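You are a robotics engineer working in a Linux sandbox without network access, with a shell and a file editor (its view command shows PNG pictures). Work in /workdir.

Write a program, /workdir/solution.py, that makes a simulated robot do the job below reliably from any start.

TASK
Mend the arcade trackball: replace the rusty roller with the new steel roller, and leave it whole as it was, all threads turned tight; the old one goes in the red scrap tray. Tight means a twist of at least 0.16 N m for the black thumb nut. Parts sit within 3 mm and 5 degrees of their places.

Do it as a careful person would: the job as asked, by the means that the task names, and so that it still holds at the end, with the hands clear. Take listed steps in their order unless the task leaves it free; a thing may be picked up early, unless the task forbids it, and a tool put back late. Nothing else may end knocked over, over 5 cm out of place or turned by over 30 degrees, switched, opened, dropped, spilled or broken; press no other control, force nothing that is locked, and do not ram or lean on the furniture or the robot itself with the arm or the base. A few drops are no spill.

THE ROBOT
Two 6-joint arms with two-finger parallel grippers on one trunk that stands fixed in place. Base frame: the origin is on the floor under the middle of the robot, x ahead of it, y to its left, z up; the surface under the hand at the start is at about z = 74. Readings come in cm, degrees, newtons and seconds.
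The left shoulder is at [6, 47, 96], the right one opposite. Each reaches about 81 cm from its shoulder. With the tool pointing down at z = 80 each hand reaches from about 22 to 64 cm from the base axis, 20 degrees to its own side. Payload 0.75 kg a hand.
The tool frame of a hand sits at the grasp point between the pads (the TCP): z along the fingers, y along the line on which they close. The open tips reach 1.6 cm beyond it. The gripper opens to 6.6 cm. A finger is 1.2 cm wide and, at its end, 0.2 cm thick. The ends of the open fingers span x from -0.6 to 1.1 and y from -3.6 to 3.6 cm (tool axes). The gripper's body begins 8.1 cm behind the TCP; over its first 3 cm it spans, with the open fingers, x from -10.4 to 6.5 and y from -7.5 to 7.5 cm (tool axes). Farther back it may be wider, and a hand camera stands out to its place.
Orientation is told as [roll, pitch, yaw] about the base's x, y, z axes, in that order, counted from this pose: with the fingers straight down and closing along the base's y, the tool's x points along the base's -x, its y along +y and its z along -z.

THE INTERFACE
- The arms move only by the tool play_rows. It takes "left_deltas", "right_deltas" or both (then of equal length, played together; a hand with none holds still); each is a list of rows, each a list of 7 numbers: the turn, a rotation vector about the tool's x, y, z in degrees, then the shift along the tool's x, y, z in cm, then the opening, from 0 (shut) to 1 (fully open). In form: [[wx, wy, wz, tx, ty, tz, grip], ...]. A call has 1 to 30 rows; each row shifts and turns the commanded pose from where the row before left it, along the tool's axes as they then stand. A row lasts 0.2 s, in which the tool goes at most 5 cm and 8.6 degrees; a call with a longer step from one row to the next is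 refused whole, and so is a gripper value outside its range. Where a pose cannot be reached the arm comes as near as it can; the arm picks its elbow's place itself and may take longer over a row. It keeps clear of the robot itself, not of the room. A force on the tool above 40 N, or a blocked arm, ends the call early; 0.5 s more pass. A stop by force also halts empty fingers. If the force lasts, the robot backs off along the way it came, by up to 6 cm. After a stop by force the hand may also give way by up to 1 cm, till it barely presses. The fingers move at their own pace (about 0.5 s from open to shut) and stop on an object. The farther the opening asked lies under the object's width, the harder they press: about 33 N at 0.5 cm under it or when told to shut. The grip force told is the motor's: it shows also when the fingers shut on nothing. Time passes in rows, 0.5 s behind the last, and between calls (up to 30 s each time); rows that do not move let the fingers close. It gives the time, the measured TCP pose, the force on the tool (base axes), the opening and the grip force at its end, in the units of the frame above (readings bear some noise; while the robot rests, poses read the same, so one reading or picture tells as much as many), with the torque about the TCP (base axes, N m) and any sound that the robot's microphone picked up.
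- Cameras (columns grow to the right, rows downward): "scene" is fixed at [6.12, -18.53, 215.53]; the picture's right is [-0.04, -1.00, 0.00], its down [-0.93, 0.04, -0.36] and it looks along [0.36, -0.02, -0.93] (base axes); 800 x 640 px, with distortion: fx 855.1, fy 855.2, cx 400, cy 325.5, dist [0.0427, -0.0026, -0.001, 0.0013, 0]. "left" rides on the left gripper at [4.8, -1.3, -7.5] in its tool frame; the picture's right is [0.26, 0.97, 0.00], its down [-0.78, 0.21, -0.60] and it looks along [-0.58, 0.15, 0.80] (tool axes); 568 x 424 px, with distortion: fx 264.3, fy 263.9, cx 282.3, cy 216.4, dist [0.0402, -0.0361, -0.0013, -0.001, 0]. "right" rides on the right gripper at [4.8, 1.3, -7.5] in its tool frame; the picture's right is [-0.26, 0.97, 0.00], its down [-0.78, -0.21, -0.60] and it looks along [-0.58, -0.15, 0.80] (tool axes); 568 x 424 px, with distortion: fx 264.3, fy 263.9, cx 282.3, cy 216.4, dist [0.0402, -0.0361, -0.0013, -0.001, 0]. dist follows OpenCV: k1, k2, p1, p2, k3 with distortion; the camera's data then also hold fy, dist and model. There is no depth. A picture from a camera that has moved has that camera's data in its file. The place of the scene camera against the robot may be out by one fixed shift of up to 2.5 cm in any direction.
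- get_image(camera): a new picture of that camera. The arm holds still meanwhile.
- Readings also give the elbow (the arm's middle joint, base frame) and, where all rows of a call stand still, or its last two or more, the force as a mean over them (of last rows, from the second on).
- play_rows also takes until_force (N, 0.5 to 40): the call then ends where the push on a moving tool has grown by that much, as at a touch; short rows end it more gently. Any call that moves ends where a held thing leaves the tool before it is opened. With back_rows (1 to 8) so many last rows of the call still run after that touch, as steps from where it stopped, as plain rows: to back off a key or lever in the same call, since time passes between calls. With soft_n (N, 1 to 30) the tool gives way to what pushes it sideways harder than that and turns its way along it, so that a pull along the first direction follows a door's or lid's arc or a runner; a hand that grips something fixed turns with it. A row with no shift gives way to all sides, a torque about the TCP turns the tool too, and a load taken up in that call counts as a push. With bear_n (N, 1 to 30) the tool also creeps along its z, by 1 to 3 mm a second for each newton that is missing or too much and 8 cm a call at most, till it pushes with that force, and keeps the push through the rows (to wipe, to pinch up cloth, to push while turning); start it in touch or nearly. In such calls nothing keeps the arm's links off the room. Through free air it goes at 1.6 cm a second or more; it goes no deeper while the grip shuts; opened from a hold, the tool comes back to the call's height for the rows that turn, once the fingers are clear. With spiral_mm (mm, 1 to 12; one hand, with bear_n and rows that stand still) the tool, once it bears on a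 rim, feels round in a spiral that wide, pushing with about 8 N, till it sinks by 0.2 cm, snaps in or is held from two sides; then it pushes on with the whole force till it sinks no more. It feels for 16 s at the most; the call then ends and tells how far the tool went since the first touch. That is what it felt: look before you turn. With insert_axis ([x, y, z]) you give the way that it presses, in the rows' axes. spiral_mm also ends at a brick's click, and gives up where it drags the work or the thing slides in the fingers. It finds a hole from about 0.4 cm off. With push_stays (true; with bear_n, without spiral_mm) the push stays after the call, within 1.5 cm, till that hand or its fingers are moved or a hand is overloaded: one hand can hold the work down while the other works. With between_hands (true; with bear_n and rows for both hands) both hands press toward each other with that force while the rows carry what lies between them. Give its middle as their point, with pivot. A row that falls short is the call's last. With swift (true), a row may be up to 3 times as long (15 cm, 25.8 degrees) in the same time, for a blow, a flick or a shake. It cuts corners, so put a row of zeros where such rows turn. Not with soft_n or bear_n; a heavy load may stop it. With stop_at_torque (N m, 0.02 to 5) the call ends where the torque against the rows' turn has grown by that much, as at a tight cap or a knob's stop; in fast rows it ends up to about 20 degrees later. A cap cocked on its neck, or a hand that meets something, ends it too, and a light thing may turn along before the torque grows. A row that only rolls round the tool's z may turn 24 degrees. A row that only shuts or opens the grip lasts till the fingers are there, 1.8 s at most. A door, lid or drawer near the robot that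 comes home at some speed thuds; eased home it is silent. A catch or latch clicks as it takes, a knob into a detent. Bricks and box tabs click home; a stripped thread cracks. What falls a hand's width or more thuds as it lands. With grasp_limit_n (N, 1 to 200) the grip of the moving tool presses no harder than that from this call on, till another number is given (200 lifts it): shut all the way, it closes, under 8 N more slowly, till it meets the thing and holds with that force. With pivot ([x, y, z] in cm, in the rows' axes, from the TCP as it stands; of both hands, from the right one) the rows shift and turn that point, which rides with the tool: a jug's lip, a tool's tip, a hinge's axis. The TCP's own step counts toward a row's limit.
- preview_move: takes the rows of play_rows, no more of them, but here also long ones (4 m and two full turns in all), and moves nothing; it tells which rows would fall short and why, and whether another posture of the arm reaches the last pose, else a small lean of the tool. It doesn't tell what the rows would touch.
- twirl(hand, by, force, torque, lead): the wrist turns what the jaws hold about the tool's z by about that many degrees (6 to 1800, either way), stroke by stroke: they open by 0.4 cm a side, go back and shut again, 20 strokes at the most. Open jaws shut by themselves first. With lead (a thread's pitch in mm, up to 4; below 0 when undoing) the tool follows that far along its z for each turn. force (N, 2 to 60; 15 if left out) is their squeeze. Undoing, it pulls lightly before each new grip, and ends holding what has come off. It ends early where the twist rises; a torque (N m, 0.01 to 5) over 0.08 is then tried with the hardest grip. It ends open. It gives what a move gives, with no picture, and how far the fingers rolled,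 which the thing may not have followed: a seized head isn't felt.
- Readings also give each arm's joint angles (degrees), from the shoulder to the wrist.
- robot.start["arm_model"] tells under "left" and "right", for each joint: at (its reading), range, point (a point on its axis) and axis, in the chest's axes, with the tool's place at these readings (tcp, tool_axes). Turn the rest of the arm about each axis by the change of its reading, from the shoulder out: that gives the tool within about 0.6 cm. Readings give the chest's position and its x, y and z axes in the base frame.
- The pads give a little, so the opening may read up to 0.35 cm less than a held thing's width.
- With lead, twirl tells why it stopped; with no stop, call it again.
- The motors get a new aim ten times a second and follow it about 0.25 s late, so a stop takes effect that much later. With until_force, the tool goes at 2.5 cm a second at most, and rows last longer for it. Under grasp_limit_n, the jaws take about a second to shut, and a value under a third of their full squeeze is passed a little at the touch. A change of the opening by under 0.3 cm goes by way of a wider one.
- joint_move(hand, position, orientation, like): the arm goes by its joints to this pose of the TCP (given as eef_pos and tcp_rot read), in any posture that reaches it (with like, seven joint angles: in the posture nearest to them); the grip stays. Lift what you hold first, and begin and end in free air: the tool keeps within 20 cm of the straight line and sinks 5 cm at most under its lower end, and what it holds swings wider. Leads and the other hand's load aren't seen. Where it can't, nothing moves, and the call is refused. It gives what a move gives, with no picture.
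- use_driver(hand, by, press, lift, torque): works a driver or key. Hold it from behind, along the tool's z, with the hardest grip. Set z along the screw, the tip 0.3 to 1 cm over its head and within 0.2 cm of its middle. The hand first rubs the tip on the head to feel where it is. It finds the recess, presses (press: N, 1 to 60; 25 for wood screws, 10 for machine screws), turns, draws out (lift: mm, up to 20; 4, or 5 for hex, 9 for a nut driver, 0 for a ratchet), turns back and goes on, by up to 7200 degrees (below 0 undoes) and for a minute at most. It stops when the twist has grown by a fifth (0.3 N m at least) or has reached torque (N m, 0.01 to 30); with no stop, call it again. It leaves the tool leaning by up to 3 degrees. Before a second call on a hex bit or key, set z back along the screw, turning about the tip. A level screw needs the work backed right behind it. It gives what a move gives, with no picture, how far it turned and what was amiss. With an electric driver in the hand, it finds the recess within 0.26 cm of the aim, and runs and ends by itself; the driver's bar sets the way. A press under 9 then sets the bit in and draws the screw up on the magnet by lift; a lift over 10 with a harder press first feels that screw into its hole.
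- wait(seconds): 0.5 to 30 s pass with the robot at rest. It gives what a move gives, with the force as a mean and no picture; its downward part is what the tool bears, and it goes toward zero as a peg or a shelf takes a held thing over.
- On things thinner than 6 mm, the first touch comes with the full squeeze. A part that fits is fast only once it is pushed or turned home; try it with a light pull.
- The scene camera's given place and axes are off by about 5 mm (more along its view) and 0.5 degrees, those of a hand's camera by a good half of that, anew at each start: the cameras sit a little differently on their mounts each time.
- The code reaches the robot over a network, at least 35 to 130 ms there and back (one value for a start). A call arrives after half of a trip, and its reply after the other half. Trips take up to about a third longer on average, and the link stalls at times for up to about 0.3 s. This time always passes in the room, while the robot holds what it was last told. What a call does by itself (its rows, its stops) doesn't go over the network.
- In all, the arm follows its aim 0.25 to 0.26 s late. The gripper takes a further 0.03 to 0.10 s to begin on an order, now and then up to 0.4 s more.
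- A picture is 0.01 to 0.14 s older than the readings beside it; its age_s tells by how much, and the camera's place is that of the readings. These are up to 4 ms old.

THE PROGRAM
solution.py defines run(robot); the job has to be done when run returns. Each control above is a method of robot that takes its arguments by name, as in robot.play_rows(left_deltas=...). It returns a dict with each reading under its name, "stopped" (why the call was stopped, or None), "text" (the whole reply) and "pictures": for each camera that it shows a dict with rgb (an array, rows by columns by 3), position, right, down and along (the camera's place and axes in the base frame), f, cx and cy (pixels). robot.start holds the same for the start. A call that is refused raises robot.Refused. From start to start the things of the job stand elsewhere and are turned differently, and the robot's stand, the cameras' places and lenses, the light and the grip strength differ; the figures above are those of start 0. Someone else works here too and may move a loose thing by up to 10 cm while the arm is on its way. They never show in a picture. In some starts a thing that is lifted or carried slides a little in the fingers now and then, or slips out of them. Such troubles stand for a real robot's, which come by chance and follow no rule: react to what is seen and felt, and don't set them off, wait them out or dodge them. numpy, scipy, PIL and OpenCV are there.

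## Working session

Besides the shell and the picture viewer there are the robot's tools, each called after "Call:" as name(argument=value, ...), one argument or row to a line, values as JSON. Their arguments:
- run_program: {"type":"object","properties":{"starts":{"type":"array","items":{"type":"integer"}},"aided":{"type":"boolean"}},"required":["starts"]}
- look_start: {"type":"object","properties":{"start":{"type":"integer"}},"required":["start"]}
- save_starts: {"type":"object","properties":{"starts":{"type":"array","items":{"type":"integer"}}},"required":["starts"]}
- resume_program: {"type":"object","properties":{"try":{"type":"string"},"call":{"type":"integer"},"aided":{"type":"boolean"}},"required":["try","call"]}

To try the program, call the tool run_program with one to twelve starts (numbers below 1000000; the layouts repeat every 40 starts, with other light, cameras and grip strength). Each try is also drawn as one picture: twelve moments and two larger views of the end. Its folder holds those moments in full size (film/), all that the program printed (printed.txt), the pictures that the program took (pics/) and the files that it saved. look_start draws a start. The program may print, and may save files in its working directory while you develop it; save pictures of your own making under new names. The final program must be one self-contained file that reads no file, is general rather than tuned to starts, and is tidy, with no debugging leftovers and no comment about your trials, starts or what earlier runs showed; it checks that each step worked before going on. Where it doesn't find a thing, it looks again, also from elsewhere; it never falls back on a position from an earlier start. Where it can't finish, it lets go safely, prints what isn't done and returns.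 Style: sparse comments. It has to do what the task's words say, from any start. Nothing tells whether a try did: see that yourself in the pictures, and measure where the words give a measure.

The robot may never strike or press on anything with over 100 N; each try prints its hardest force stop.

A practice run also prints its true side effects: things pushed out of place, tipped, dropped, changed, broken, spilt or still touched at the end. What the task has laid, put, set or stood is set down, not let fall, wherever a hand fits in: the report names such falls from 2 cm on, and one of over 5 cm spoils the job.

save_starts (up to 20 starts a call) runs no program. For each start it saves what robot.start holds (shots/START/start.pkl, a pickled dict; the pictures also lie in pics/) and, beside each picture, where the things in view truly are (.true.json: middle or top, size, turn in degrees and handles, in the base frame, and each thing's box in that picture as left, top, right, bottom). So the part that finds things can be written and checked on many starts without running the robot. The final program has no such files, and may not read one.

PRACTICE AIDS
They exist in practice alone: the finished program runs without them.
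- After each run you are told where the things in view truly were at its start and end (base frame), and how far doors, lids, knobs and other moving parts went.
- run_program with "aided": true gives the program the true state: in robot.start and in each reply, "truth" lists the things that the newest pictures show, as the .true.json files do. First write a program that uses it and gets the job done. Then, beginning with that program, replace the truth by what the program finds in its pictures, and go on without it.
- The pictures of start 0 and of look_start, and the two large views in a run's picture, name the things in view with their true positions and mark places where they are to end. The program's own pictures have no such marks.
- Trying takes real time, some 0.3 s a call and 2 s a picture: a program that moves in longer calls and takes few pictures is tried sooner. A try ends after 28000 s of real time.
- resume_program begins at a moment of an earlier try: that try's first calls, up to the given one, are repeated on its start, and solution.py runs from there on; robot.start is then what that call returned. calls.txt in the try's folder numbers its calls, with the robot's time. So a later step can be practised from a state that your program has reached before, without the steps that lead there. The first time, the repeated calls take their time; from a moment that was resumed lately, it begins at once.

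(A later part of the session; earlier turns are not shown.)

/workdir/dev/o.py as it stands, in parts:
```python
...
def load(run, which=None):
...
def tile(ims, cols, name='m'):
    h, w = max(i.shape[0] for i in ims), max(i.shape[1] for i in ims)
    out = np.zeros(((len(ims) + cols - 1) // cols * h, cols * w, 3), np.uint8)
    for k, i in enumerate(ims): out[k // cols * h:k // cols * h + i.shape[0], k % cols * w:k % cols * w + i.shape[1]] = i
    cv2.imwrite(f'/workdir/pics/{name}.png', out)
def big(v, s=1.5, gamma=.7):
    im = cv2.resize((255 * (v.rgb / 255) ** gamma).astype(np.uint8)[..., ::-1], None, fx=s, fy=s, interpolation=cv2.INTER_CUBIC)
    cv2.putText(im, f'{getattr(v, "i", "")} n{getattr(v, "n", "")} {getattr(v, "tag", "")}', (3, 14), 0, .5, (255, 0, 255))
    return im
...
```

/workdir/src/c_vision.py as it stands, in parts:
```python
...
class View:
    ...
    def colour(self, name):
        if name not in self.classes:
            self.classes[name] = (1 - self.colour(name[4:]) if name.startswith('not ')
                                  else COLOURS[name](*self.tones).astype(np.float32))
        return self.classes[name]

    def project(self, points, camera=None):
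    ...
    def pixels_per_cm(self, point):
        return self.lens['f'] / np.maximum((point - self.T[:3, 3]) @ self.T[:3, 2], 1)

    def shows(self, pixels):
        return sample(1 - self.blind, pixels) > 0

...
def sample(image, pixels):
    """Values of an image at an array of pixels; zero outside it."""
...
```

```bash
cd /workdir && cat dev/d1.py dev/d2.py; cat shots/0/pics/*scene*.true.json | head -c 3500; ls runs/027_start0 runs/023_start1 | head -40
```

```text
exec(open('dev/o.py').read())
import os
R=[os.path.basename(p) for p in sorted(glob.glob('runs/02[67]_*'))]
def level(g): return np.where((g[...,0]>-7.5)&(g[...,0]<22.5)&(abs(g[...,1])<40),0,-.8)
whole=[(Housing.shapes,HOME),(Cover.shapes,Housing.cover_seat)]
new=Roller('new roller','steel')
ims=[]
for r in R:
    V=load(r,range(21))
    for th in (new,Ring(),Tray())[:int(sys.argv[1])]:
        T=true_pose(th.name,V[-1].truth); out=[]
        t0=time.time()
        for vs,c,reach in ((V[:1],(0,0),42),(V[:19],(0,0),42),(V[19:20],T[:2,3],14),(V[20:],T[:2,3],14),(V[19:],T[:2,3],14))[:5 if th is new else 2]:
            F=search(vs,th.signs,c,reach,level,th.yaws,whole)
            good=[s for s,P in F if norm((P-T)[:2,3])<1.5 and (th is not new or abs(wrap(heading(P[:3,0])-heading(T[:3,0])))<20)]; bad=[s for s,P in F if s not in good]
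            out.append('%.2f/%.2f'%(max(good,default=0),max(bad)))
        print(r[9:].rjust(2),th.name[:4],*out,'%.1f'%(time.time()-t0),end=' | ')
    print()
    g=np.stack(np.broadcast_arrays(np.arange(24,-28,-.3)[:,None],np.arange(45,-45,-.3),0),-1); g[...,2]=level(g)+.5
    ims.append(np.dstack([(255*colour_at(V[:19],c,g.reshape(-1,3),whole).reshape(g.shape[:2])).clip(0,255).astype(np.uint8) for c in('blue','wood','red')]))
tile([cv2.resize(i,None,fx=1.5,fy=1.5) for i in ims],3)
exec(open('dev/o.py').read())
import os
R=[os.path.basename(p) for p in sorted(glob.glob('runs/02[67]_*'))]
def level(g): return np.where((g[...,0]>-7.5)&(g[...,0]<22.5)&(abs(g[...,1])<40),0,-.8)
whole=[(Housing.shapes,HOME),(Cover.shapes,Housing.cover_seat)]
th=Roller('new roller','steel')
rb,rw,xw,xe=map(float,sys.argv[1:5])
th.shapes=[shaft('steel',rb,(-2,2)),shaft('steel',.5,(-xe,-2)),shaft(None,.5,(2,2.5)),shaft('dark',rw,(xw-.1,xw+.1))]
ims=[];E=[]
for r in R:
    V=load(r,lambda i,d:d['tag'] in('new','held'))
    T=true_pose(th.name,V[0].truth)
    F=search(V[:1],th.signs,T[:2,3],14,level,th.yaws,whole)
    fits=[(s,*fit_part(V[:1],th.shapes,P@th.resting,(.01,2,6,.5,.5,.2),others=whole)) for s,P in F]
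    s,P,sh=max(fits,key=lambda f:f[0]*f[2])
    P2,sh2=fit_part(V[:2],th.shapes,P,(.01,3,6,.5,.5,.3),others=whole)
    P3,sh3=fit_part(V[:3],th.shapes,P2,(.01,3,6,.5,.5,.3),others=whole)
    H0=inv(V[3].hand@frame(Z*1.6))@T
    H,sh4=fit_part(V[4:5],th.shapes,V[4].hand@H0,(.01,5,1,.4,.05,.3),(12,8,5,3,2),others=whole)
    H2,sh5=fit_part(V[5:6],th.shapes,V[5].hand@H0,(.01,5,1,.4,.05,.3),(12,8,5,3,2),others=whole)
    g=lambda A,B: gap(inv(B)@A,HOME)[1:]
    E.append(np.r_[g(P3,T),sh3,g(H,V[4].hand@H0),sh4])
    print(r[9:].rjust(2),*['%.2f*%.2f'%(f[0],f[2]) for f in fits[:2]],g(P2,T),g(P3,T),'%.2f'%sh3,'held',g(H,V[4].hand@H0),'%.2f'%sh4,g(H2,V[5].hand@H0),'%.2f'%sh5)
    for v,Q in((V[2],P3),(V[4],H)):
        pts,px,_,_=v.edges(th.shapes,Q,2)
        ims.append(crop(v,Q[:3,3],100,1.6,[(v.project(apply(Q,v.outline(th.shapes,Q)[0])),(0,0,255)),(px,(0,255,0))]))
print(np.median(E,0))
tile(ims[:20],5)
{"time_s": 0.0, "things": [{"name": "new steel roller", "centre": [52.2, -38.3, 75.7], "size": [5.6, 2.3, 2.3], "yaw": -55.0, "tilt": 9, "foot_top_z": [74.2, 77.2], "box": [479, 346, 509, 371]}, {"name": "large yellow ball", "centre": [51.0, -14.0, 79.6], "size": [5.7, 5.7, 5.7], "yaw": -90.0, "tilt": 0, "foot_top_z": [76.7, 82.5], "box": [332, 349, 364, 378]}, {"name": "cream trackball cover", "centre": [51.9, -14.0, 80.7], "size": [11.0, 12.7, 4.2], "yaw": -90.0, "tilt": 0, "foot_top_z": [78.6, 82.8], "box": [314, 321, 382, 401]}, {"name": "black thumb nut", "centre": [56.6, -14.0, 82.0], "size": [2.6, 2.5, 1.4], "yaw": -90.0, "tilt": 0, "foot_top_z": [81.3, 82.7], "box": [339, 321, 355, 338]}, {"name": "red scrap tray", "top": [52.5, 17.0, 75.2], "size": [11.4, 9.4], "yaw": -90.0}, {"name": "red scrap tray", "centre": [52.5, 17.0, 76.0], "size": [12.0, 10.0, 2.5], "yaw": -90.0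, "tilt": 0, "foot_top_z": [74.8, 77.3], "box": [126, 340, 204, 402]}, {"name": "arcade trackball housing", "centre": [51.9, -14.0, 78.3], "size": [11.6, 13.3, 7.1], "yaw": -90.0, "tilt": 0, "foot_top_z": [74.8, 81.9], "box": [316, 328, 384, 409]}, {"name": "blue work board", "centre": [58.5, -14.0, 75.4], "size": [80.0, 30.0, 2.9], "yaw": -90.0, "tilt": 0, "foot_top_z": [74.0, 76.9], "box": [112, 248, 588, 425]}]}runs/023_start1:
calls.txt
film
film.png
log.pkl
pics
printed.txt
solution.py

runs/027_start0:
calls.txt
film
film.png
log.pkl
pics
printed.txt
solution.py
```

View /workdir/start0/pics/000_scene.png

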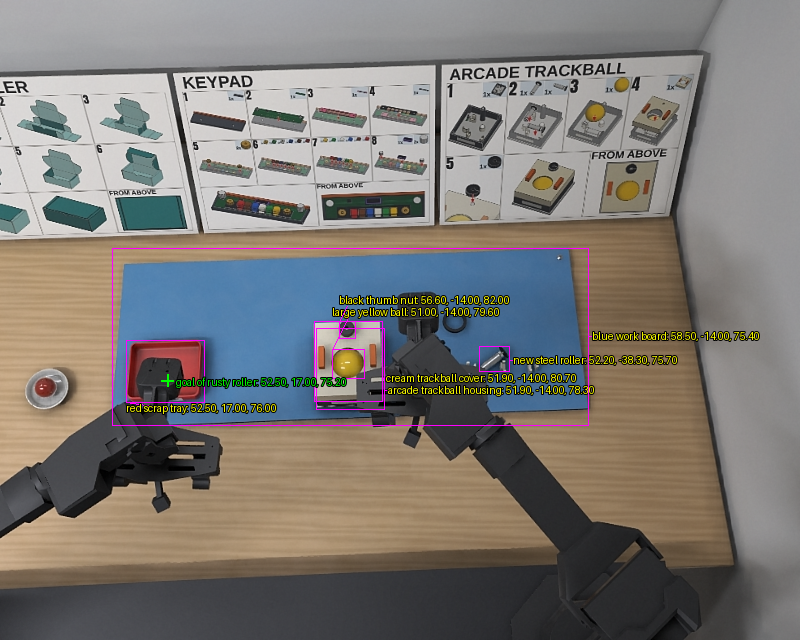

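```bash
cd /workdir && cat > /tmp/a.py <<'E'
exec(open('dev/o.py').read())
V=load('023')
print(len(V),[(v.i,v.tag) for v in V])
tile([big(v,1.2) for v in V[:9]],3)
E
python3 /tmp/a.py; python3 - <<'E'
import json,glob
for s in range(40):
    d=json.load(open(glob.glob(f'/workdir/shots/{s}/pics/*scene*.true.json')[0]))['things']
    T={t['name']:t for t in d if 'centre' in t}
    b=T['blue work board']['centre']; O=(b[0]-7.5,b[1])
    n=T.get('new steel roller')
    print(s,O,n and (round(n['centre'][0]-O[0],1),round(n['centre'][1]-O[1],1),round(n['centre'][2]-74.8,1),n['yaw'],n['tilt']),[k for k in T if k not in('blue work board','new steel roller','large yellow ball','cream trackball cover','black thumb nut','red scrap tray','arcade trackball housing')], end=' ; ')
E
```

```text
20 [(0, ''), (1, ''), (2, ''), (3, ''), (4, ''), (5, ''), (6, ''), (7, ''), (8, ''), (9, ''), (10, ''), (11, ''), (12, ''), (13, ''), (14, ''), (15, ''), (16, ''), (17, ''), (18, ''), (19, '')]
0 (51.0, -14.0) (1.2, -24.3, 0.9, -55.0, 9) [] ; 1 (46.0, -4.0) (3.8, -20.1, 0.9, -57.0, 9) [] ; 2 (46.0, -9.0) (-11.3, -7.7, 0.1, 159.0, 5) [] ; 3 (46.0, -4.0) (-10.0, -19.1, 0.1, 103.0, 5) [] ; 4 (46.0, -4.0) (5.1, -16.3, 0.9, 45.0, 5) ['red trackball ball', 'small white dish'] ; 5 (46.0, -4.0) (-2.4, -14.5, 0.9, -144.0, 5) ['red trackball ball', 'small white dish'] ; 6 (46.0, -14.0) (-5.2, -12.0, 0.9, 95.0, 5) ['steel roller', 'red trackball ball', 'small white dish'] ; 7 (46.0, -4.0) (4.2, -15.0, 0.9, 100.0, 9) [] ; 8 (46.0, -14.0) (9.1, -14.0, 1.3, 82.0, 2) ['steel roller', 'red trackball ball', 'small white dish'] ; 9 (46.0, -4.0) (-0.8, 9.9, 0.9, -18.0, 5) ['red trackball ball', 'small white dish'] ; 10 (46.0, -24.0) (14.3, 4.8, 0.9, -131.0, 5) ['red trackball ball', 'small white dish'] ; 11 (46.0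, -4.0) (-10.8, 3.4, 0.1, -170.0, 5) [] ; 12 (46.0, -4.0) (-1.7, -9.9, 0.9, -84.0, 5) [] ; 13 (46.0, -9.0) (7.6, 10.1, 0.9, -92.0, 9) ['red trackball ball', 'small white dish'] ; 14 (46.0, -4.0) (-11.4, 0.4, 0.1, -169.0, 5) [] ; 15 (46.0, -4.0) (-10.6, 3.2, 0.1, 37.0, 5) ['red trackball ball', 'small white dish'] ; 16 (46.0, -4.0) (4.5, -10.1, 0.9, 37.0, 9) [] ; 17 (46.0, -4.0) (10.5, -14.6, 0.9, 110.0, 5) [] ; 18 (46.0, -9.0) (-6.9, -14.7, 0.7, 177.0, 8) ['red trackball ball', 'small white dish'] ; 19 (46.0, -4.0) (-3.2, -22.5, 0.9, -153.0, 5) ['red trackball ball', 'small white dish'] ; 20 (46.0, -4.0) (7.1, -16.7, 1.3, 136.0, 9) ['red trackball ball', 'small white dish'] ; 21 (46.0, -4.0) (8.0, -12.0, 0.9, -18.0, 5) [] ; 22 (46.0, -9.0) (11.8, -0.8, 0.9, -94.0, 5) [] ; 23 (51.0, -9.0) (1.4, -24.1, 0.9, -77.0, 9) [] ; 24 (51.0, -14.0) (-2.3, -11.2, 0.9, 0.0, 5) ['red trackball ball', 'small white dish'] ; 25 (46.0, -4.0) (-5.4, -25.7, 0.9, 87.0, 9) [] ; 26 (51.0, -9.0) (2.0, -18.5, 0.9, -102.0, 9) [] ; 27 (46.0, -4.0) (-1.5, -23.4, 0.9, -156.0, 5) [] ; 28 (46.0, -4.0) (-6.3, -24.0, 0.9, -118.0, 5) ['steel roller'] ; 29 (46.0, -4.0) (-3.9, -26.3, 0.9, -177.0, 9) [] ; 30 (46.0, -9.0) (13.1, -7.4, 0.9, 109.0, 9) [] ; 31 (51.0, -14.0) (10.7, -11.7, 0.9, 162.0, 5) ['red trackball ball', 'small white dish'] ; 32 (46.0, -4.0) (-5.6, -22.8, 0.7, -167.0, 0) [] ; 33 (46.0, -4.0) (-6.3, -24.0, 0.9, -57.0, 9) [] ; 34 (46.0, -4.0) (6.8, -21.8, 0.9, -175.0, 5) [] ; 35 (46.0, -4.0) (11.4, -12.8, 0.9, 111.0, 5) ['red trackball ball', 'small white dish'] ; 36 (46.0, -9.0) (11.4, 6.4, 0.9, -108.0, 9) ['red trackball ball', 'small white dish'] ; 37 (46.0, -4.0) (-10.9, 3.3, 0.1, 6.0, 5) [] ; 38 (46.0, -4.0) (3.4, -22.0, 0.9, 158.0, 9) [] ; 39 (46.0, -4.0) (4.9, -21.3, 0.9, -147.0, 9) []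 ; 
```

View /workdir/pics/m.png

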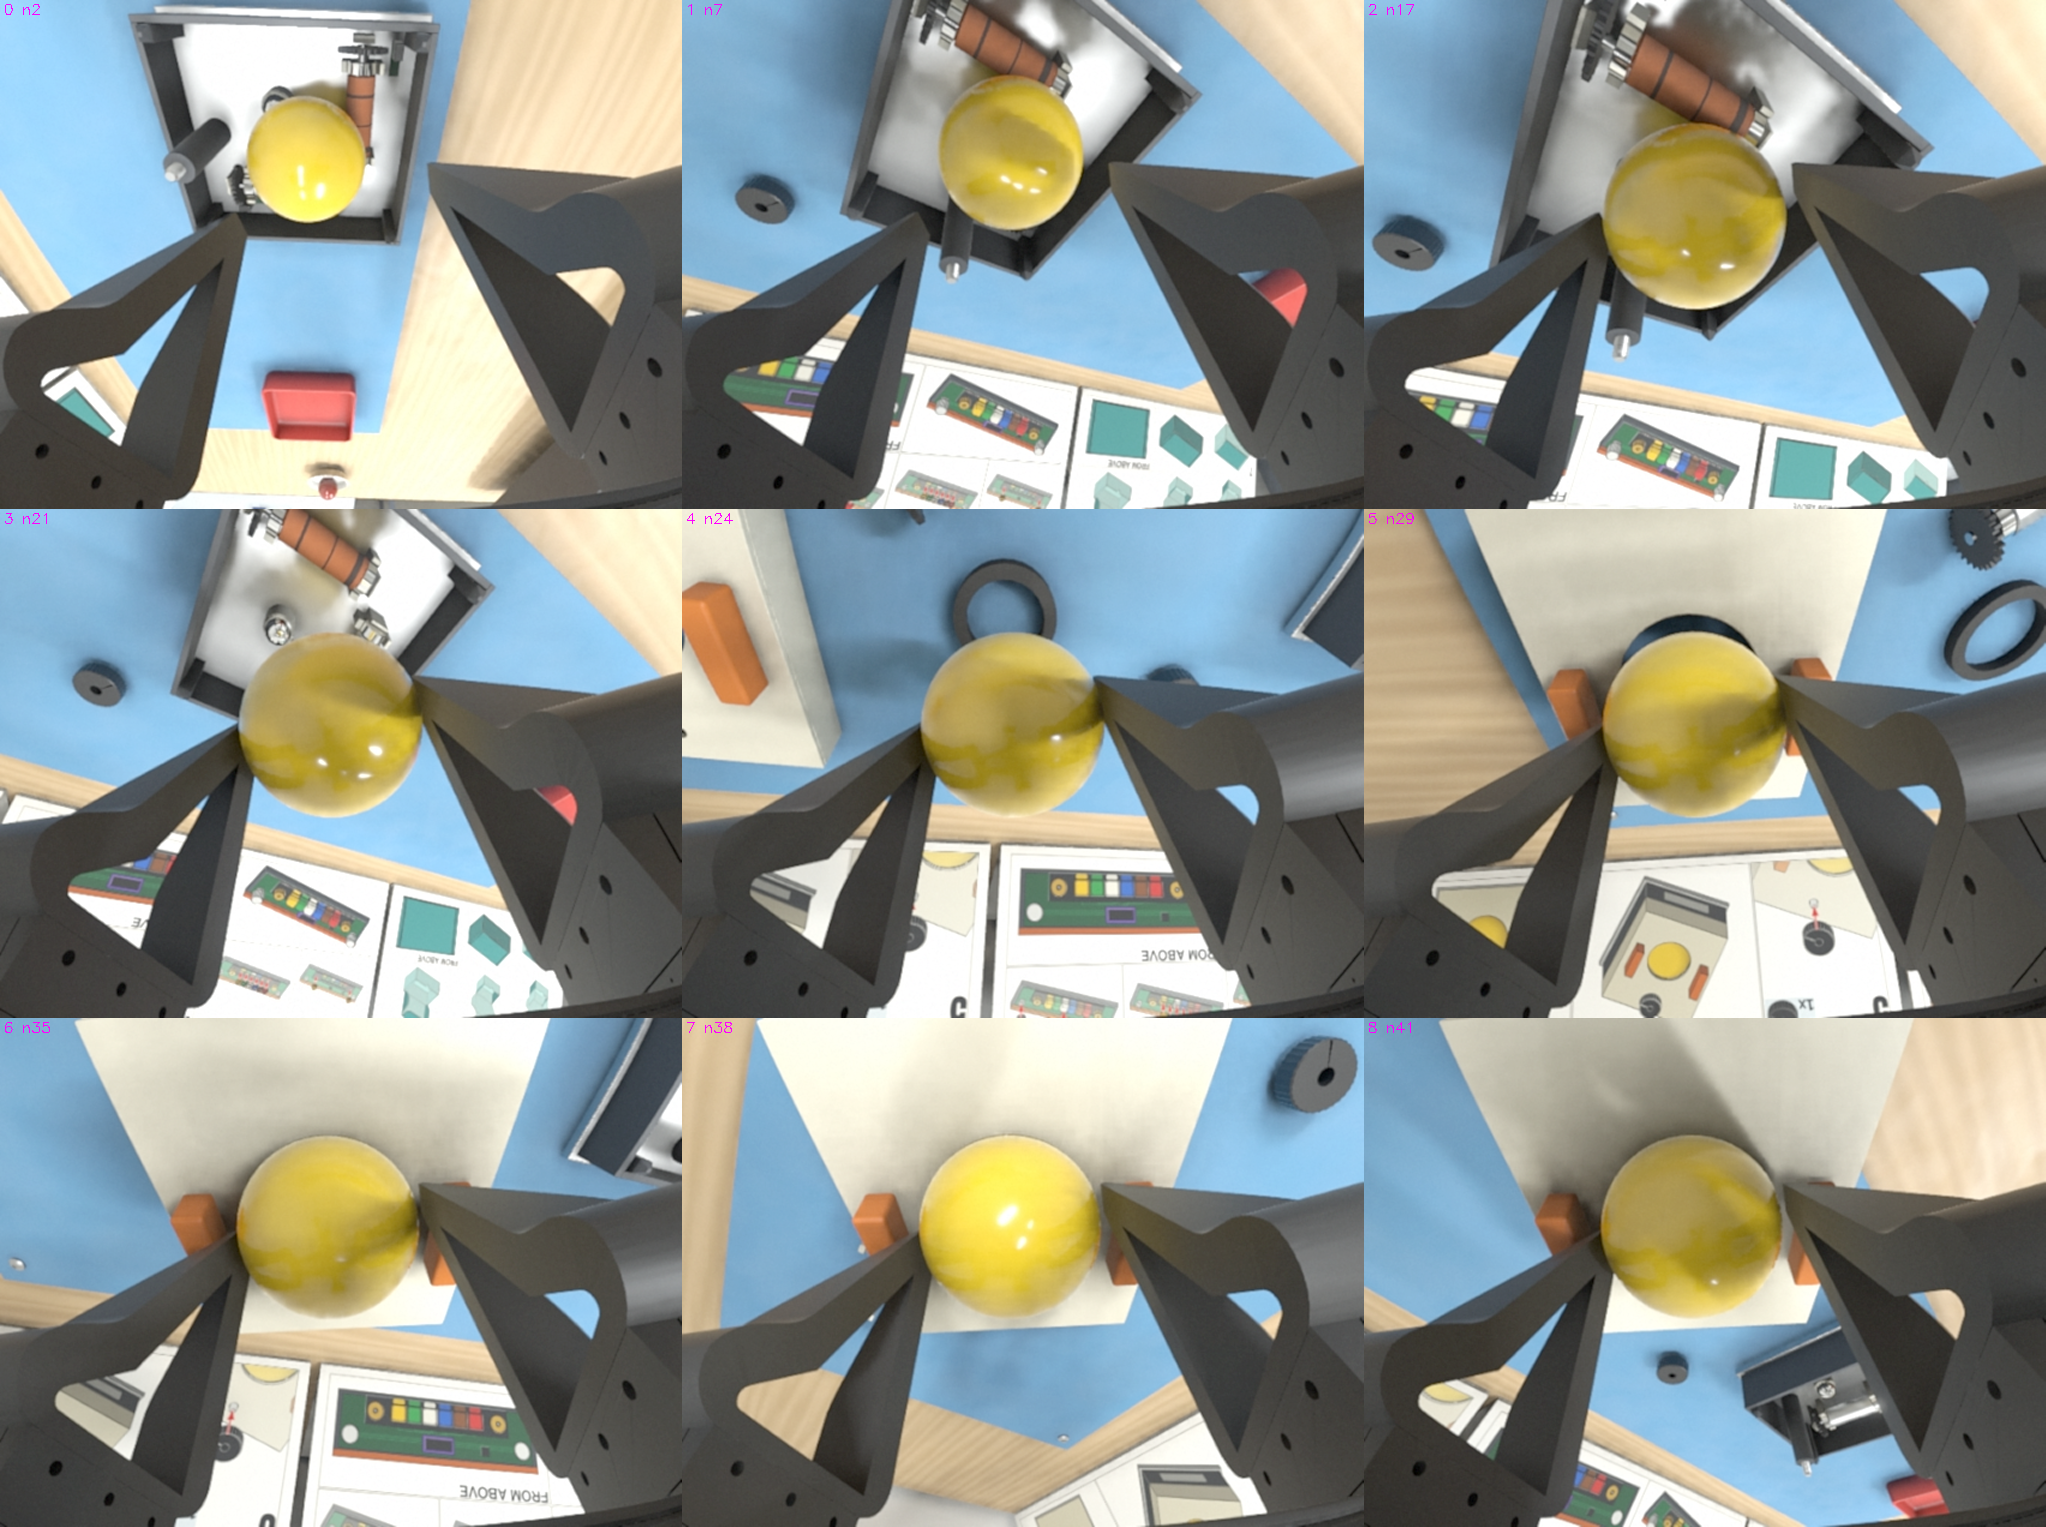

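```bash
cd /workdir && cat > dev/d3.py <<'E'
exec(open('dev/o.py').read())
def level(g): return np.where((g[...,0]>-7.5)&(g[...,0]<22.5)&(abs(g[...,1])<40),0,-.8)
ims=[]
for r in ('027_start0','026_start26','026_start20'):
    V=load(r,range(1,21))
    for h in (.6,1.1,1.7):
        g=np.stack(np.broadcast_arrays(np.arange(12,-6,-.1)[:,None],np.arange(-12,-34,-.1),0),-1); g[...,2]=level(g)+h
        n=np.zeros(g.shape[:2]); m=n.copy(); w=n.copy(); s=n.copy()
        for v in V:
            bare=cv2.erode((v.colour('ground')>.5).astype(np.uint8),np.ones((3,3)))
            px=v.project(g); res=v.pixels_per_cm(g); ok=v.shows(px)&(res>7)
            b=(sample(bare,px)>0)&ok
            n+=b; m+=ok; w+=ok*res**2; s+=b*res**2
        ims.append(cv2.resize((255*np.dstack([n>0,n>0,s/(w+1)])).astype(np.uint8),None,fx=2.5,fy=2.5,interpolation=0))
    ims.append(cv2.resize(big(V[18],1),None,fx=1,fy=1))
tile(ims,4)
E
python3 dev/d3.py
```

```text
(no output)
```

View /workdir/pics/m.png

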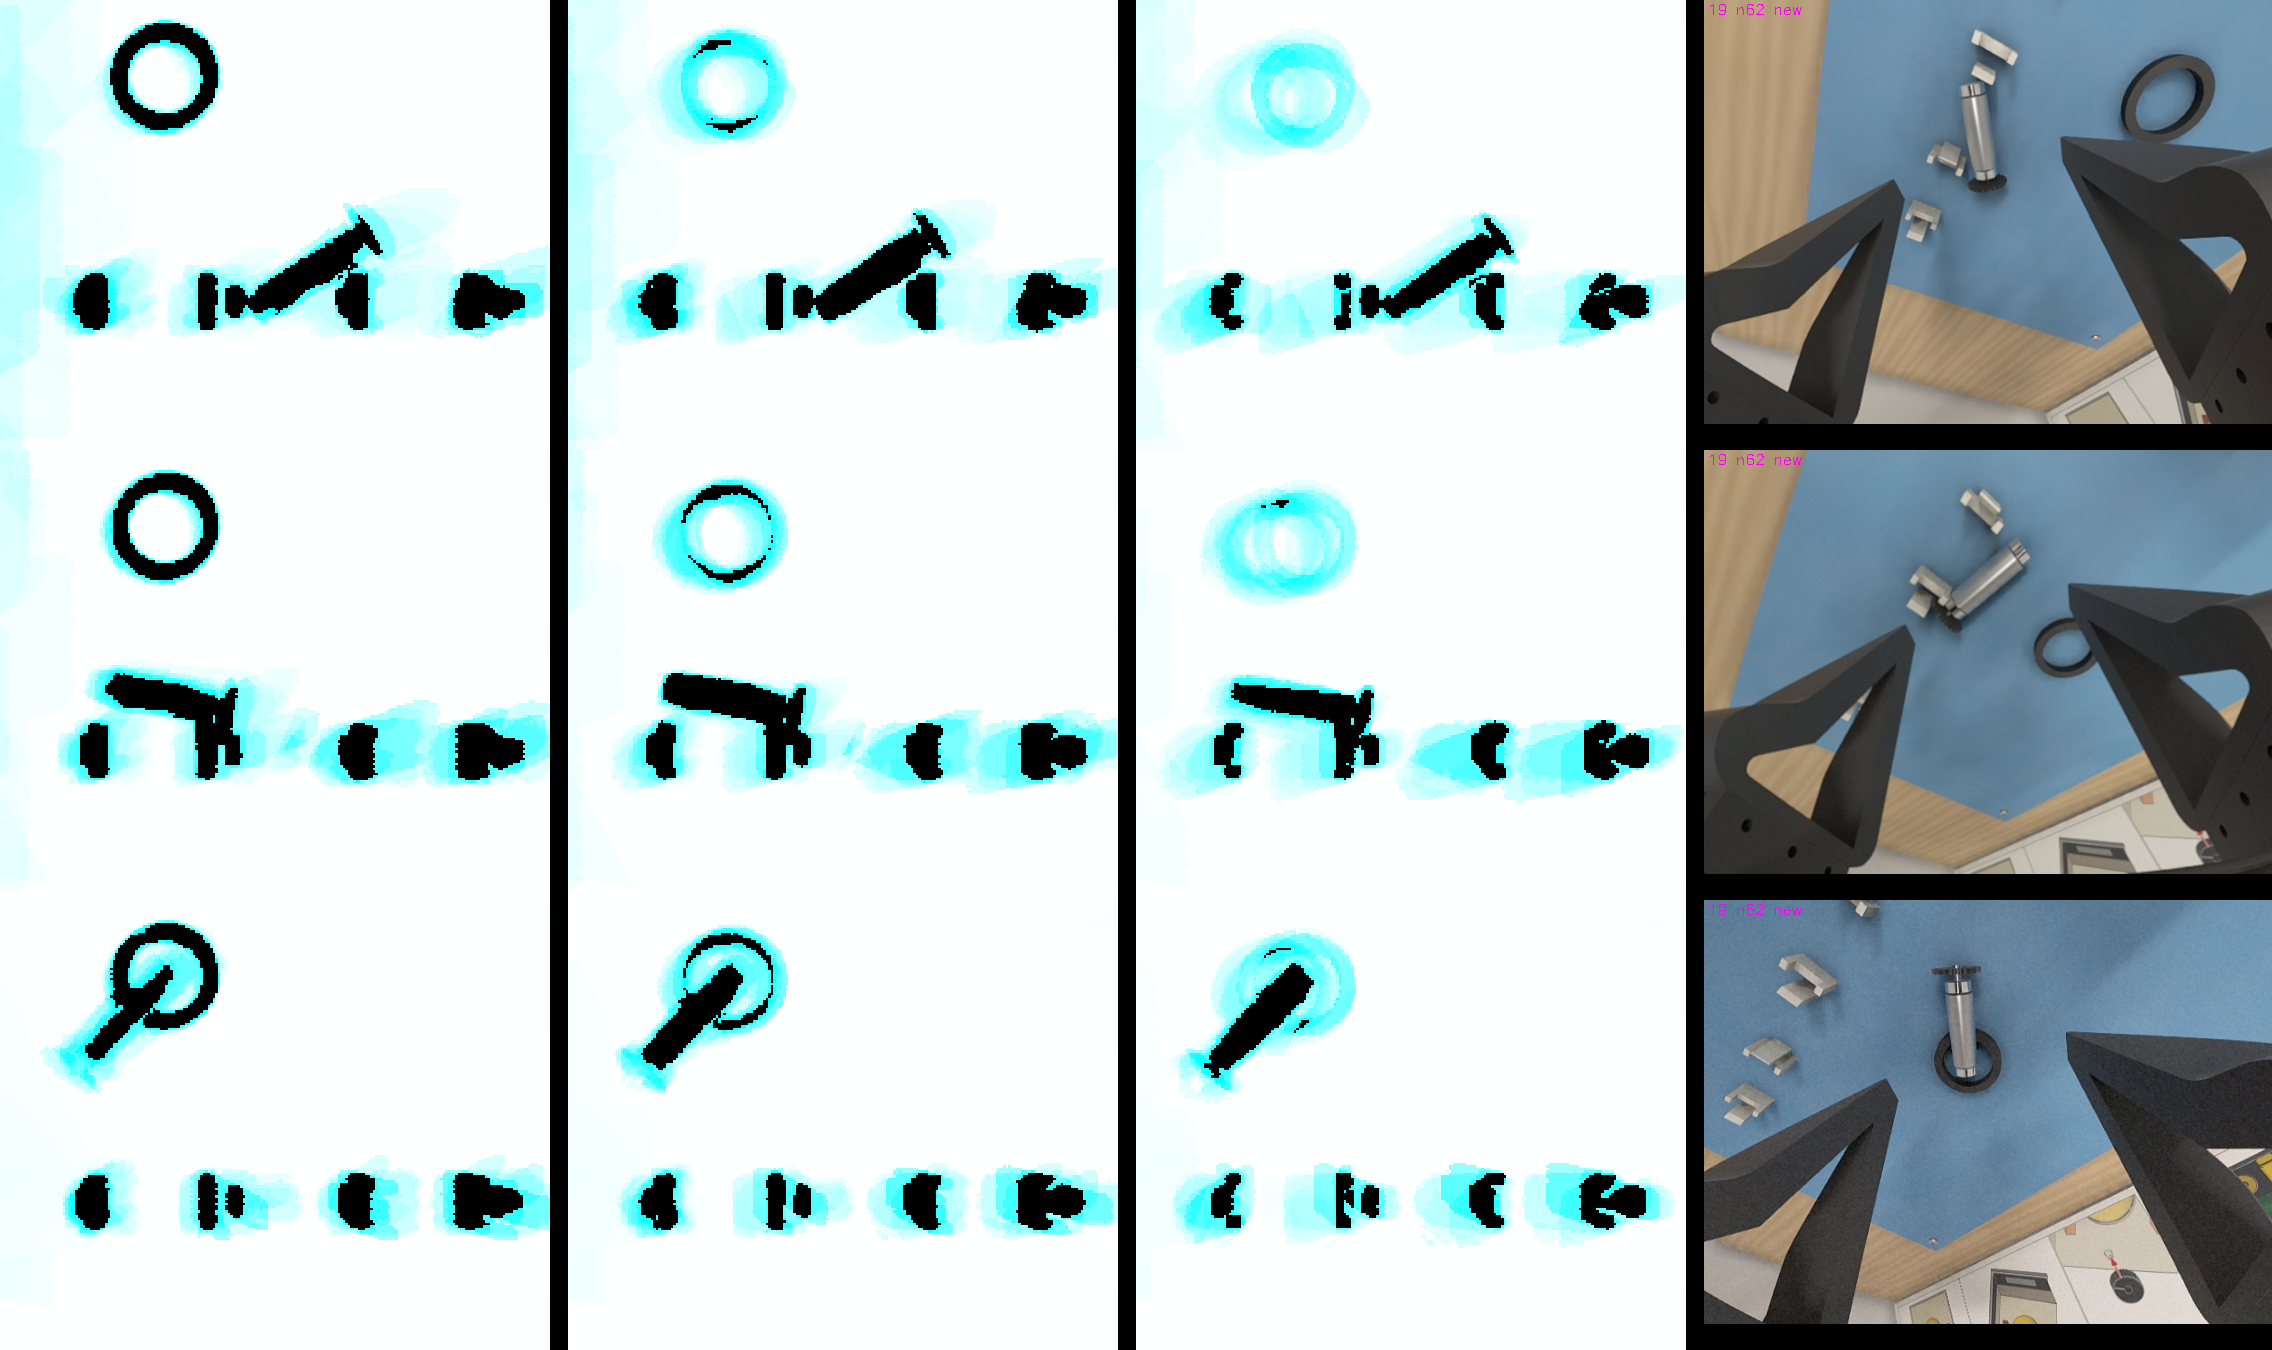

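```bash
cd /workdir && sed -n '/^def run/,$p' runs/019_start10/solution.py; echo ------; sed -n '/^def run/,$p' runs/015_start1/solution.py; echo -----; cut -c1-220 runs/019_start10/printed.txt | head -30
```

```text
def run(robot):
    global G
    robot = Spy(robot)
    A, left = begin(robot)
    O = np.array([46, -24, 74.8])
    try:
        P = NUT_SEAT[:3, 3].copy(); b = A.bearing(P)
        at = lambda a, dz=0, tilt=0: hand_at(P + Z * dz, turn(X * tilt) @ hand_axes(b + a), G)
        def sh(tag):
            r = A.reply
            print(NCALL[0], tag, P - apply(A.pose, G), 'q2 %.2f' % A.q[1], A.width, r['right_contact_force'], 'tz %.2f' % (A.pose[:3, 2] @ r['right_wrist_torque']), tr('nut', 'housing'))
        def sw(st, **k):
            if not A.follow([hand_at(p, hand_axes(y), G) for p, y in st], fine=True, **k): raise Stuck('stop')
        def arc(p, a0, a1, **k): sw([(p, b + a) for a in np.linspace(a0, a1, int(abs(a1 - a0) / 8) + 2)[1:]], **k)
        A.opening = 3.6
        A.move(raised(A.pose, 13 - A.pose[2, 3]), at(-110, 5)); A.go(at(-110, 1.5)); A.go(at(-110, .1), pace=.4)
        for i in range(10):
            A.grip(0, grasp_limit_n=200 if i < 1 else 15)
            P[2] += .06
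            arc(P, -110, 110, touching=True); sh('turned')
            if i == 9: break
            A.grip(3.6); arc(P, 110, -110); sw([(P, b - 110)])
        a = 110
        for off, a0, tilt in ((0, 0, 0), (0, -60, 0), (.1, 60, 0), (.2, 60, 0), (.3, 60, 0), (-.2, 60, 0), (0, 60, 5), (0, 60, 10)):
            A.move(at(a, 1.5)); A.go(at(a0, 1.)); A.look(); sh('free')
            G = apply(inv(A.pose), TRUTH['black thumb nut']['centre'] - O); print('TRIAL', off, a0, tilt, 'grip', G)
            hs = TRUTH['arcade trackball housing']
            P = np.r_[(hs['centre'] - O)[:2], 7.8] + turn(Z * (hs['yaw'] + 90)) @ [4.72, 0, 0] + Y * off
            A.go(at(a0, .3, tilt), .04); sh(' above')
            A.move(at(a0, -.4, tilt), touching=True, pace=.2, fine=True); sh(' down')
            a = a0 - 60
            A.move(at(a, -.4, tilt), touching=True, fine=True); sh(' turned')
            A.move(at(a, .5, tilt), touching=True, pace=.2, fine=True); sh(' pulled')
            A.move(at(a, 0, tilt), touching=True, pace=.2, fine=True)
            a = a0 + 60
            A.move(at(a, 0.1, tilt), touching=True, fine=True)
    finally:
        dump((A, left))
------
def run(robot):
    robot = Spy(robot)
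    A, left = begin(robot)
    try:
        P = NUT_SEAT[:3, 3].copy(); b = A.bearing(P)
        for lean in range(0, 30):
            at = lambda dz=0: hand_at(P + Z * dz, hand_axes(b, lean), NUT_GRIP)
            if A.spare_reach(at(1)) > 2: break
        amp = np.interp(lean, (5, 20), (45, 27))
        print('lean', lean, amp)
        A.opening = 3.6
        A.move(raised(A.pose, 13 - A.pose[2, 3]), at(5)); A.go(at(1.5)); show(A, 'at', at(1.5)); A.go(at(.3), pace=.4); show(A, 'at', at(.3)); A.look()
        def sh(tag, h):
            r = A.reply
            print(NCALL[0], tag, P + Z * h - apply(A.pose, NUT_GRIP), 'q2 %.2f lean %.1f' % (A.q[1], norm(A.attitude(A.pose)[0])), A.width, r['right_contact_force'], 'tz %.2f' % (A.pose[:3, 2] @ r['right_wrist_torque']), end=' ')
        def sw(st, **k):
            if not A.drive(A.swivel_path(NUT_GRIP, st), **k): raise Stuck('stop')
        h = 0
        sw([(P, b + a) for a in np.linspace(0, -amp, 7)[1:]])
        for i in range(int(7 * 360 / 2 / amp)):
            sh('back', h); print()
            if A.grip(0, grasp_limit_n=200 if i < 2 else 12) < 2: break
            dh = .1 * 2 * amp / 360
            sw([(P + Z * (h + dh * s), b - amp + 2 * amp * s) for s in np.linspace(0, 1, 10)[1:]], touching=True); h += dh
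            sh('turned', h); print(tr('nut', 'housing'))
            A.grip(3.6)
            if i % 4 == 3: A.look()
            sw([(P + Z * h, b + a) for a in np.linspace(amp, -amp, 10)[1:]])
            sw([(P + Z * h, b - amp)])
        A.grip(0)
        A.move(raised(A.pose, 3)); A.look(); print(tr('nut', 'housing'))
    finally:
        dump((A, left))
-----
scene 0.9853475 0.810126582278481 [ -0.46   0.06  -0.12  45.25 -26.94  74.59]
marks 3 [-0.11  0.04  0.14 -1.08  1.09 -0.2   0.   -0.    0.14 -0.72 -2.33  0.07  0.    0.   -0.    0.   -0.    0.  ]
marks 6 [-0.11  0.04  0.14 -0.96  0.88 -0.37  0.   -0.    0.2  -0.78 -2.5   0.08 -0.    0.   -0.    0.    0.   -0.  ]
marks 9 [-0.16  0.02  0.15 -0.46  1.07 -1.24  0.   -0.    0.09 -0.59 -2.76  0.27 -0.03 -0.03 -0.01 -0.01  0.01 -0.  ]
0.8709327548806941 [-0.31  0.08 -0.09  0.18  2.25 -2.45  0.    0.01 -0.4  -0.14 -2.78  0.09 -0.03 -0.17 -0.02 -0.05  0.03  0.  ]
0.8865979381443299 [-0.22  0.18 -0.23  0.28  2.37 -1.99 -0.02 -0.09 -0.02 -0.07 -2.87  0.   -0.04 -0.18 -0.01 -0.05  0.02 -0.08] [ 0.07  0.   -0.   -0.01  0.21  0.  ]
49 turned [ 0.08 -0.06 -0.02] q2 38.49 2.41 [-5.3, -2.3, 3.6] tz 0.06 black nut [51.6, -24.0, 82.1] y131.0 t0 | arcade housing [46.8, -24.0, 78.3] y-90.0 t0
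54 turned [0.01 0.02 0.05] q2 38.71 2.41 [-1.2, -0.8, 5.0] tz 0.03 black nut [51.6, -24.1, 82.1] y-8.0 t0 | arcade housing [46.9, -24.1, 78.3] y-90.0 t0
59 turned [-0.06  0.17  0.05] q2 38.83 2.41 [-1.9, -1.2, 1.3] tz 0.04 black nut [51.6, -24.1, 82.2] y-151.0 t0 | arcade housing [46.9, -24.1, 78.3] y-91.0 t0
64 turned [-0.15  0.26  0.02] q2 38.82 2.41 [1.7, -1.3, 1.7] tz 0.05 black nut [51.6, -24.1, 82.2] y66.0 t0 | arcade housing [46.9, -24.1, 78.3] y-91.0 t0
69 turned [0.01 0.16 0.04] q2 38.87 2.41 [-3.5, -1.5, -3.5] tz 0.02 black nut [51.6, -24.2, 82.3] y-79.0 t0 | arcade housing [46.9, -24.1, 78.3] y-91.0 t0
74 turned [-0.13  0.27  0.03] q2 38.85 2.41 [0.7, -0.8, 0.9] tz 0.04 black nut [51.6, -24.2, 82.4] y138.0 t0 | arcade housing [46.9, -24.1, 78.3] y-91.0 t0
79 turned [-0.15  0.27  0.09] q2 38.94 2.41 [2.7, -1.1, 2.2] tz 0.03 black nut [51.6, -24.2, 82.4] y-7.0 t0 | arcade housing [46.9, -24.1, 78.3] y-91.0 t0
84 turned [-0.03  0.18  0.01] q2 38.86 2.41 [2.0, -0.1, -0.3] tz 0.01 black nut [51.6, -24.2, 82.5] y-150.0 t0 | arcade housing [46.9, -24.1, 78.3] y-91.0 t0
89 turned [-0.25  0.36 -0.16] q2 38.66 2.41 [4.1, 1.0, 7.1] tz 0.04 black nut [51.6, -24.2, 82.5] y64.0 t0 | arcade housing [46.9, -24.1, 78.3] y-91.0 t0
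94 turned [-0.12  0.19  0.01] q2 38.78 2.41 [-3.7, -2.7, -0.7] tz 0.03 black nut [51.7, -24.1, 82.6] y-78.0 t4 | arcade housing [46.9, -24.1, 78.3] y-91.0 t0
99 free [ 0.02  0.05 -1.  ] q2 37.12 2.41 [0.5, -0.8, 1.9] tz -0.02 black nut [51.7, -24.0, 83.7] y173.0 t2 | arcade housing [46.9, -24.1, 78.3] y-91.0 t0
TRIAL 0 0 0 grip [ 0.17 -0.01  1.15]
108  above [ 0.16  0.09 -0.3 ] q2 38.02 2.41 [-6.5, -2.4, -0.4] tz 0.01 black nut [51.4, -24.3, 82.8] y173.0 t1 | arcade housing [46.9, -24.1, 78.3] y-91.0 t0
109  down [-0.07  0.06  0.02] q2 37.88 2.41 [-0.4, -0.3, 11.7] tz -0.03 black nut [51.7, -24.2, 82.5] y173.0 t0 | arcade housing [46.9, -24.1, 78.3] y-91.0 t0
110  turned [-0.07  0.03  0.02] q2 37.83 2.41 [-2.3, -0.8, 10.4] tz -0.04 black nut [51.7, -24.2, 82.5] y113.0 t0 | arcade housing [46.9, -24.1, 78.3] y-91.0 t0
111  pulled [-0.02  0.03 -0.03] q2 38.52 2.41 [-4.4, -2.1, -7.5] tz -0.00 black nut [51.7, -24.2, 82.5] y112.0 t0 | arcade housing [46.9, -24.1, 78.4] y-91.0 t0
117 free [-0.02  0.03 -1.08] q2 36.90 2.41 [-3.1, -0.8, 1.0] tz -0.03 black nut [51.7, -24.2, 83.6] y113.0 t0 | arcade housing [46.9, -24.1, 78.3] y-91.0 t0
TRIAL 0 -60 0 grip [0.12 0.03 1.23]
126  above [-0.05  0.03 -0.23] q2 37.49 2.41 [-1.6, -1.2, 1.2] tz -0.04 black nut [51.6, -24.3, 82.8] y112.0 t1 | arcade housing [46.9, -24.1, 78.3] y-91.0 t0
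127  down [-0.12  0.03  0.07] q2 37.43 2.41 [4.2, 1.1, 11.8] tz -0.01 black nut [51.7, -24.3, 82.5] y112.0 t0 | arcade housing [46.9, -24.1, 78.3] y-91.0 t0
128  turned [-0.09  0.09  0.11] q2 37.19 2.41 [3.7, 1.5, 7.0] tz -0.08 black nut [51.7, -24.3, 82.5] y53.0 t0 | arcade housing [46.9, -24.1, 78.3] y-91.0 t0
129  pulled [ 0.07  0.19 -0.07] q2 37.67 2.41 [-3.3, -2.2, -6.1] tz -0.01 black nut [51.5, -24.4, 82.7] y52.0 t1 | arcade housing [46.8, -24.2, 78.4] y-92.0 t1
138 free [-0.    0.01 -0.97] q2 36.99 2.41 [1.2, 0.4, 1.2] tz -0.04 black nut [51.7, -24.2, 83.6] y-128.0 t0 | arcade housing [46.9, -24.2, 78.3] y-92.0 t0
TRIAL 0.1 60 0 grip [ 0.13 -0.05  1.2 ]
```

```bash
cd /workdir && cat > /tmp/a.py <<'E'
exec(open('dev/o.py').read())
V=load('023')
tile([big(v,1.5) for v in [V[i] for i in (9,11,13,15,17,19)]],3)
E
python3 /tmp/a.py
```

```text
(no output)
```

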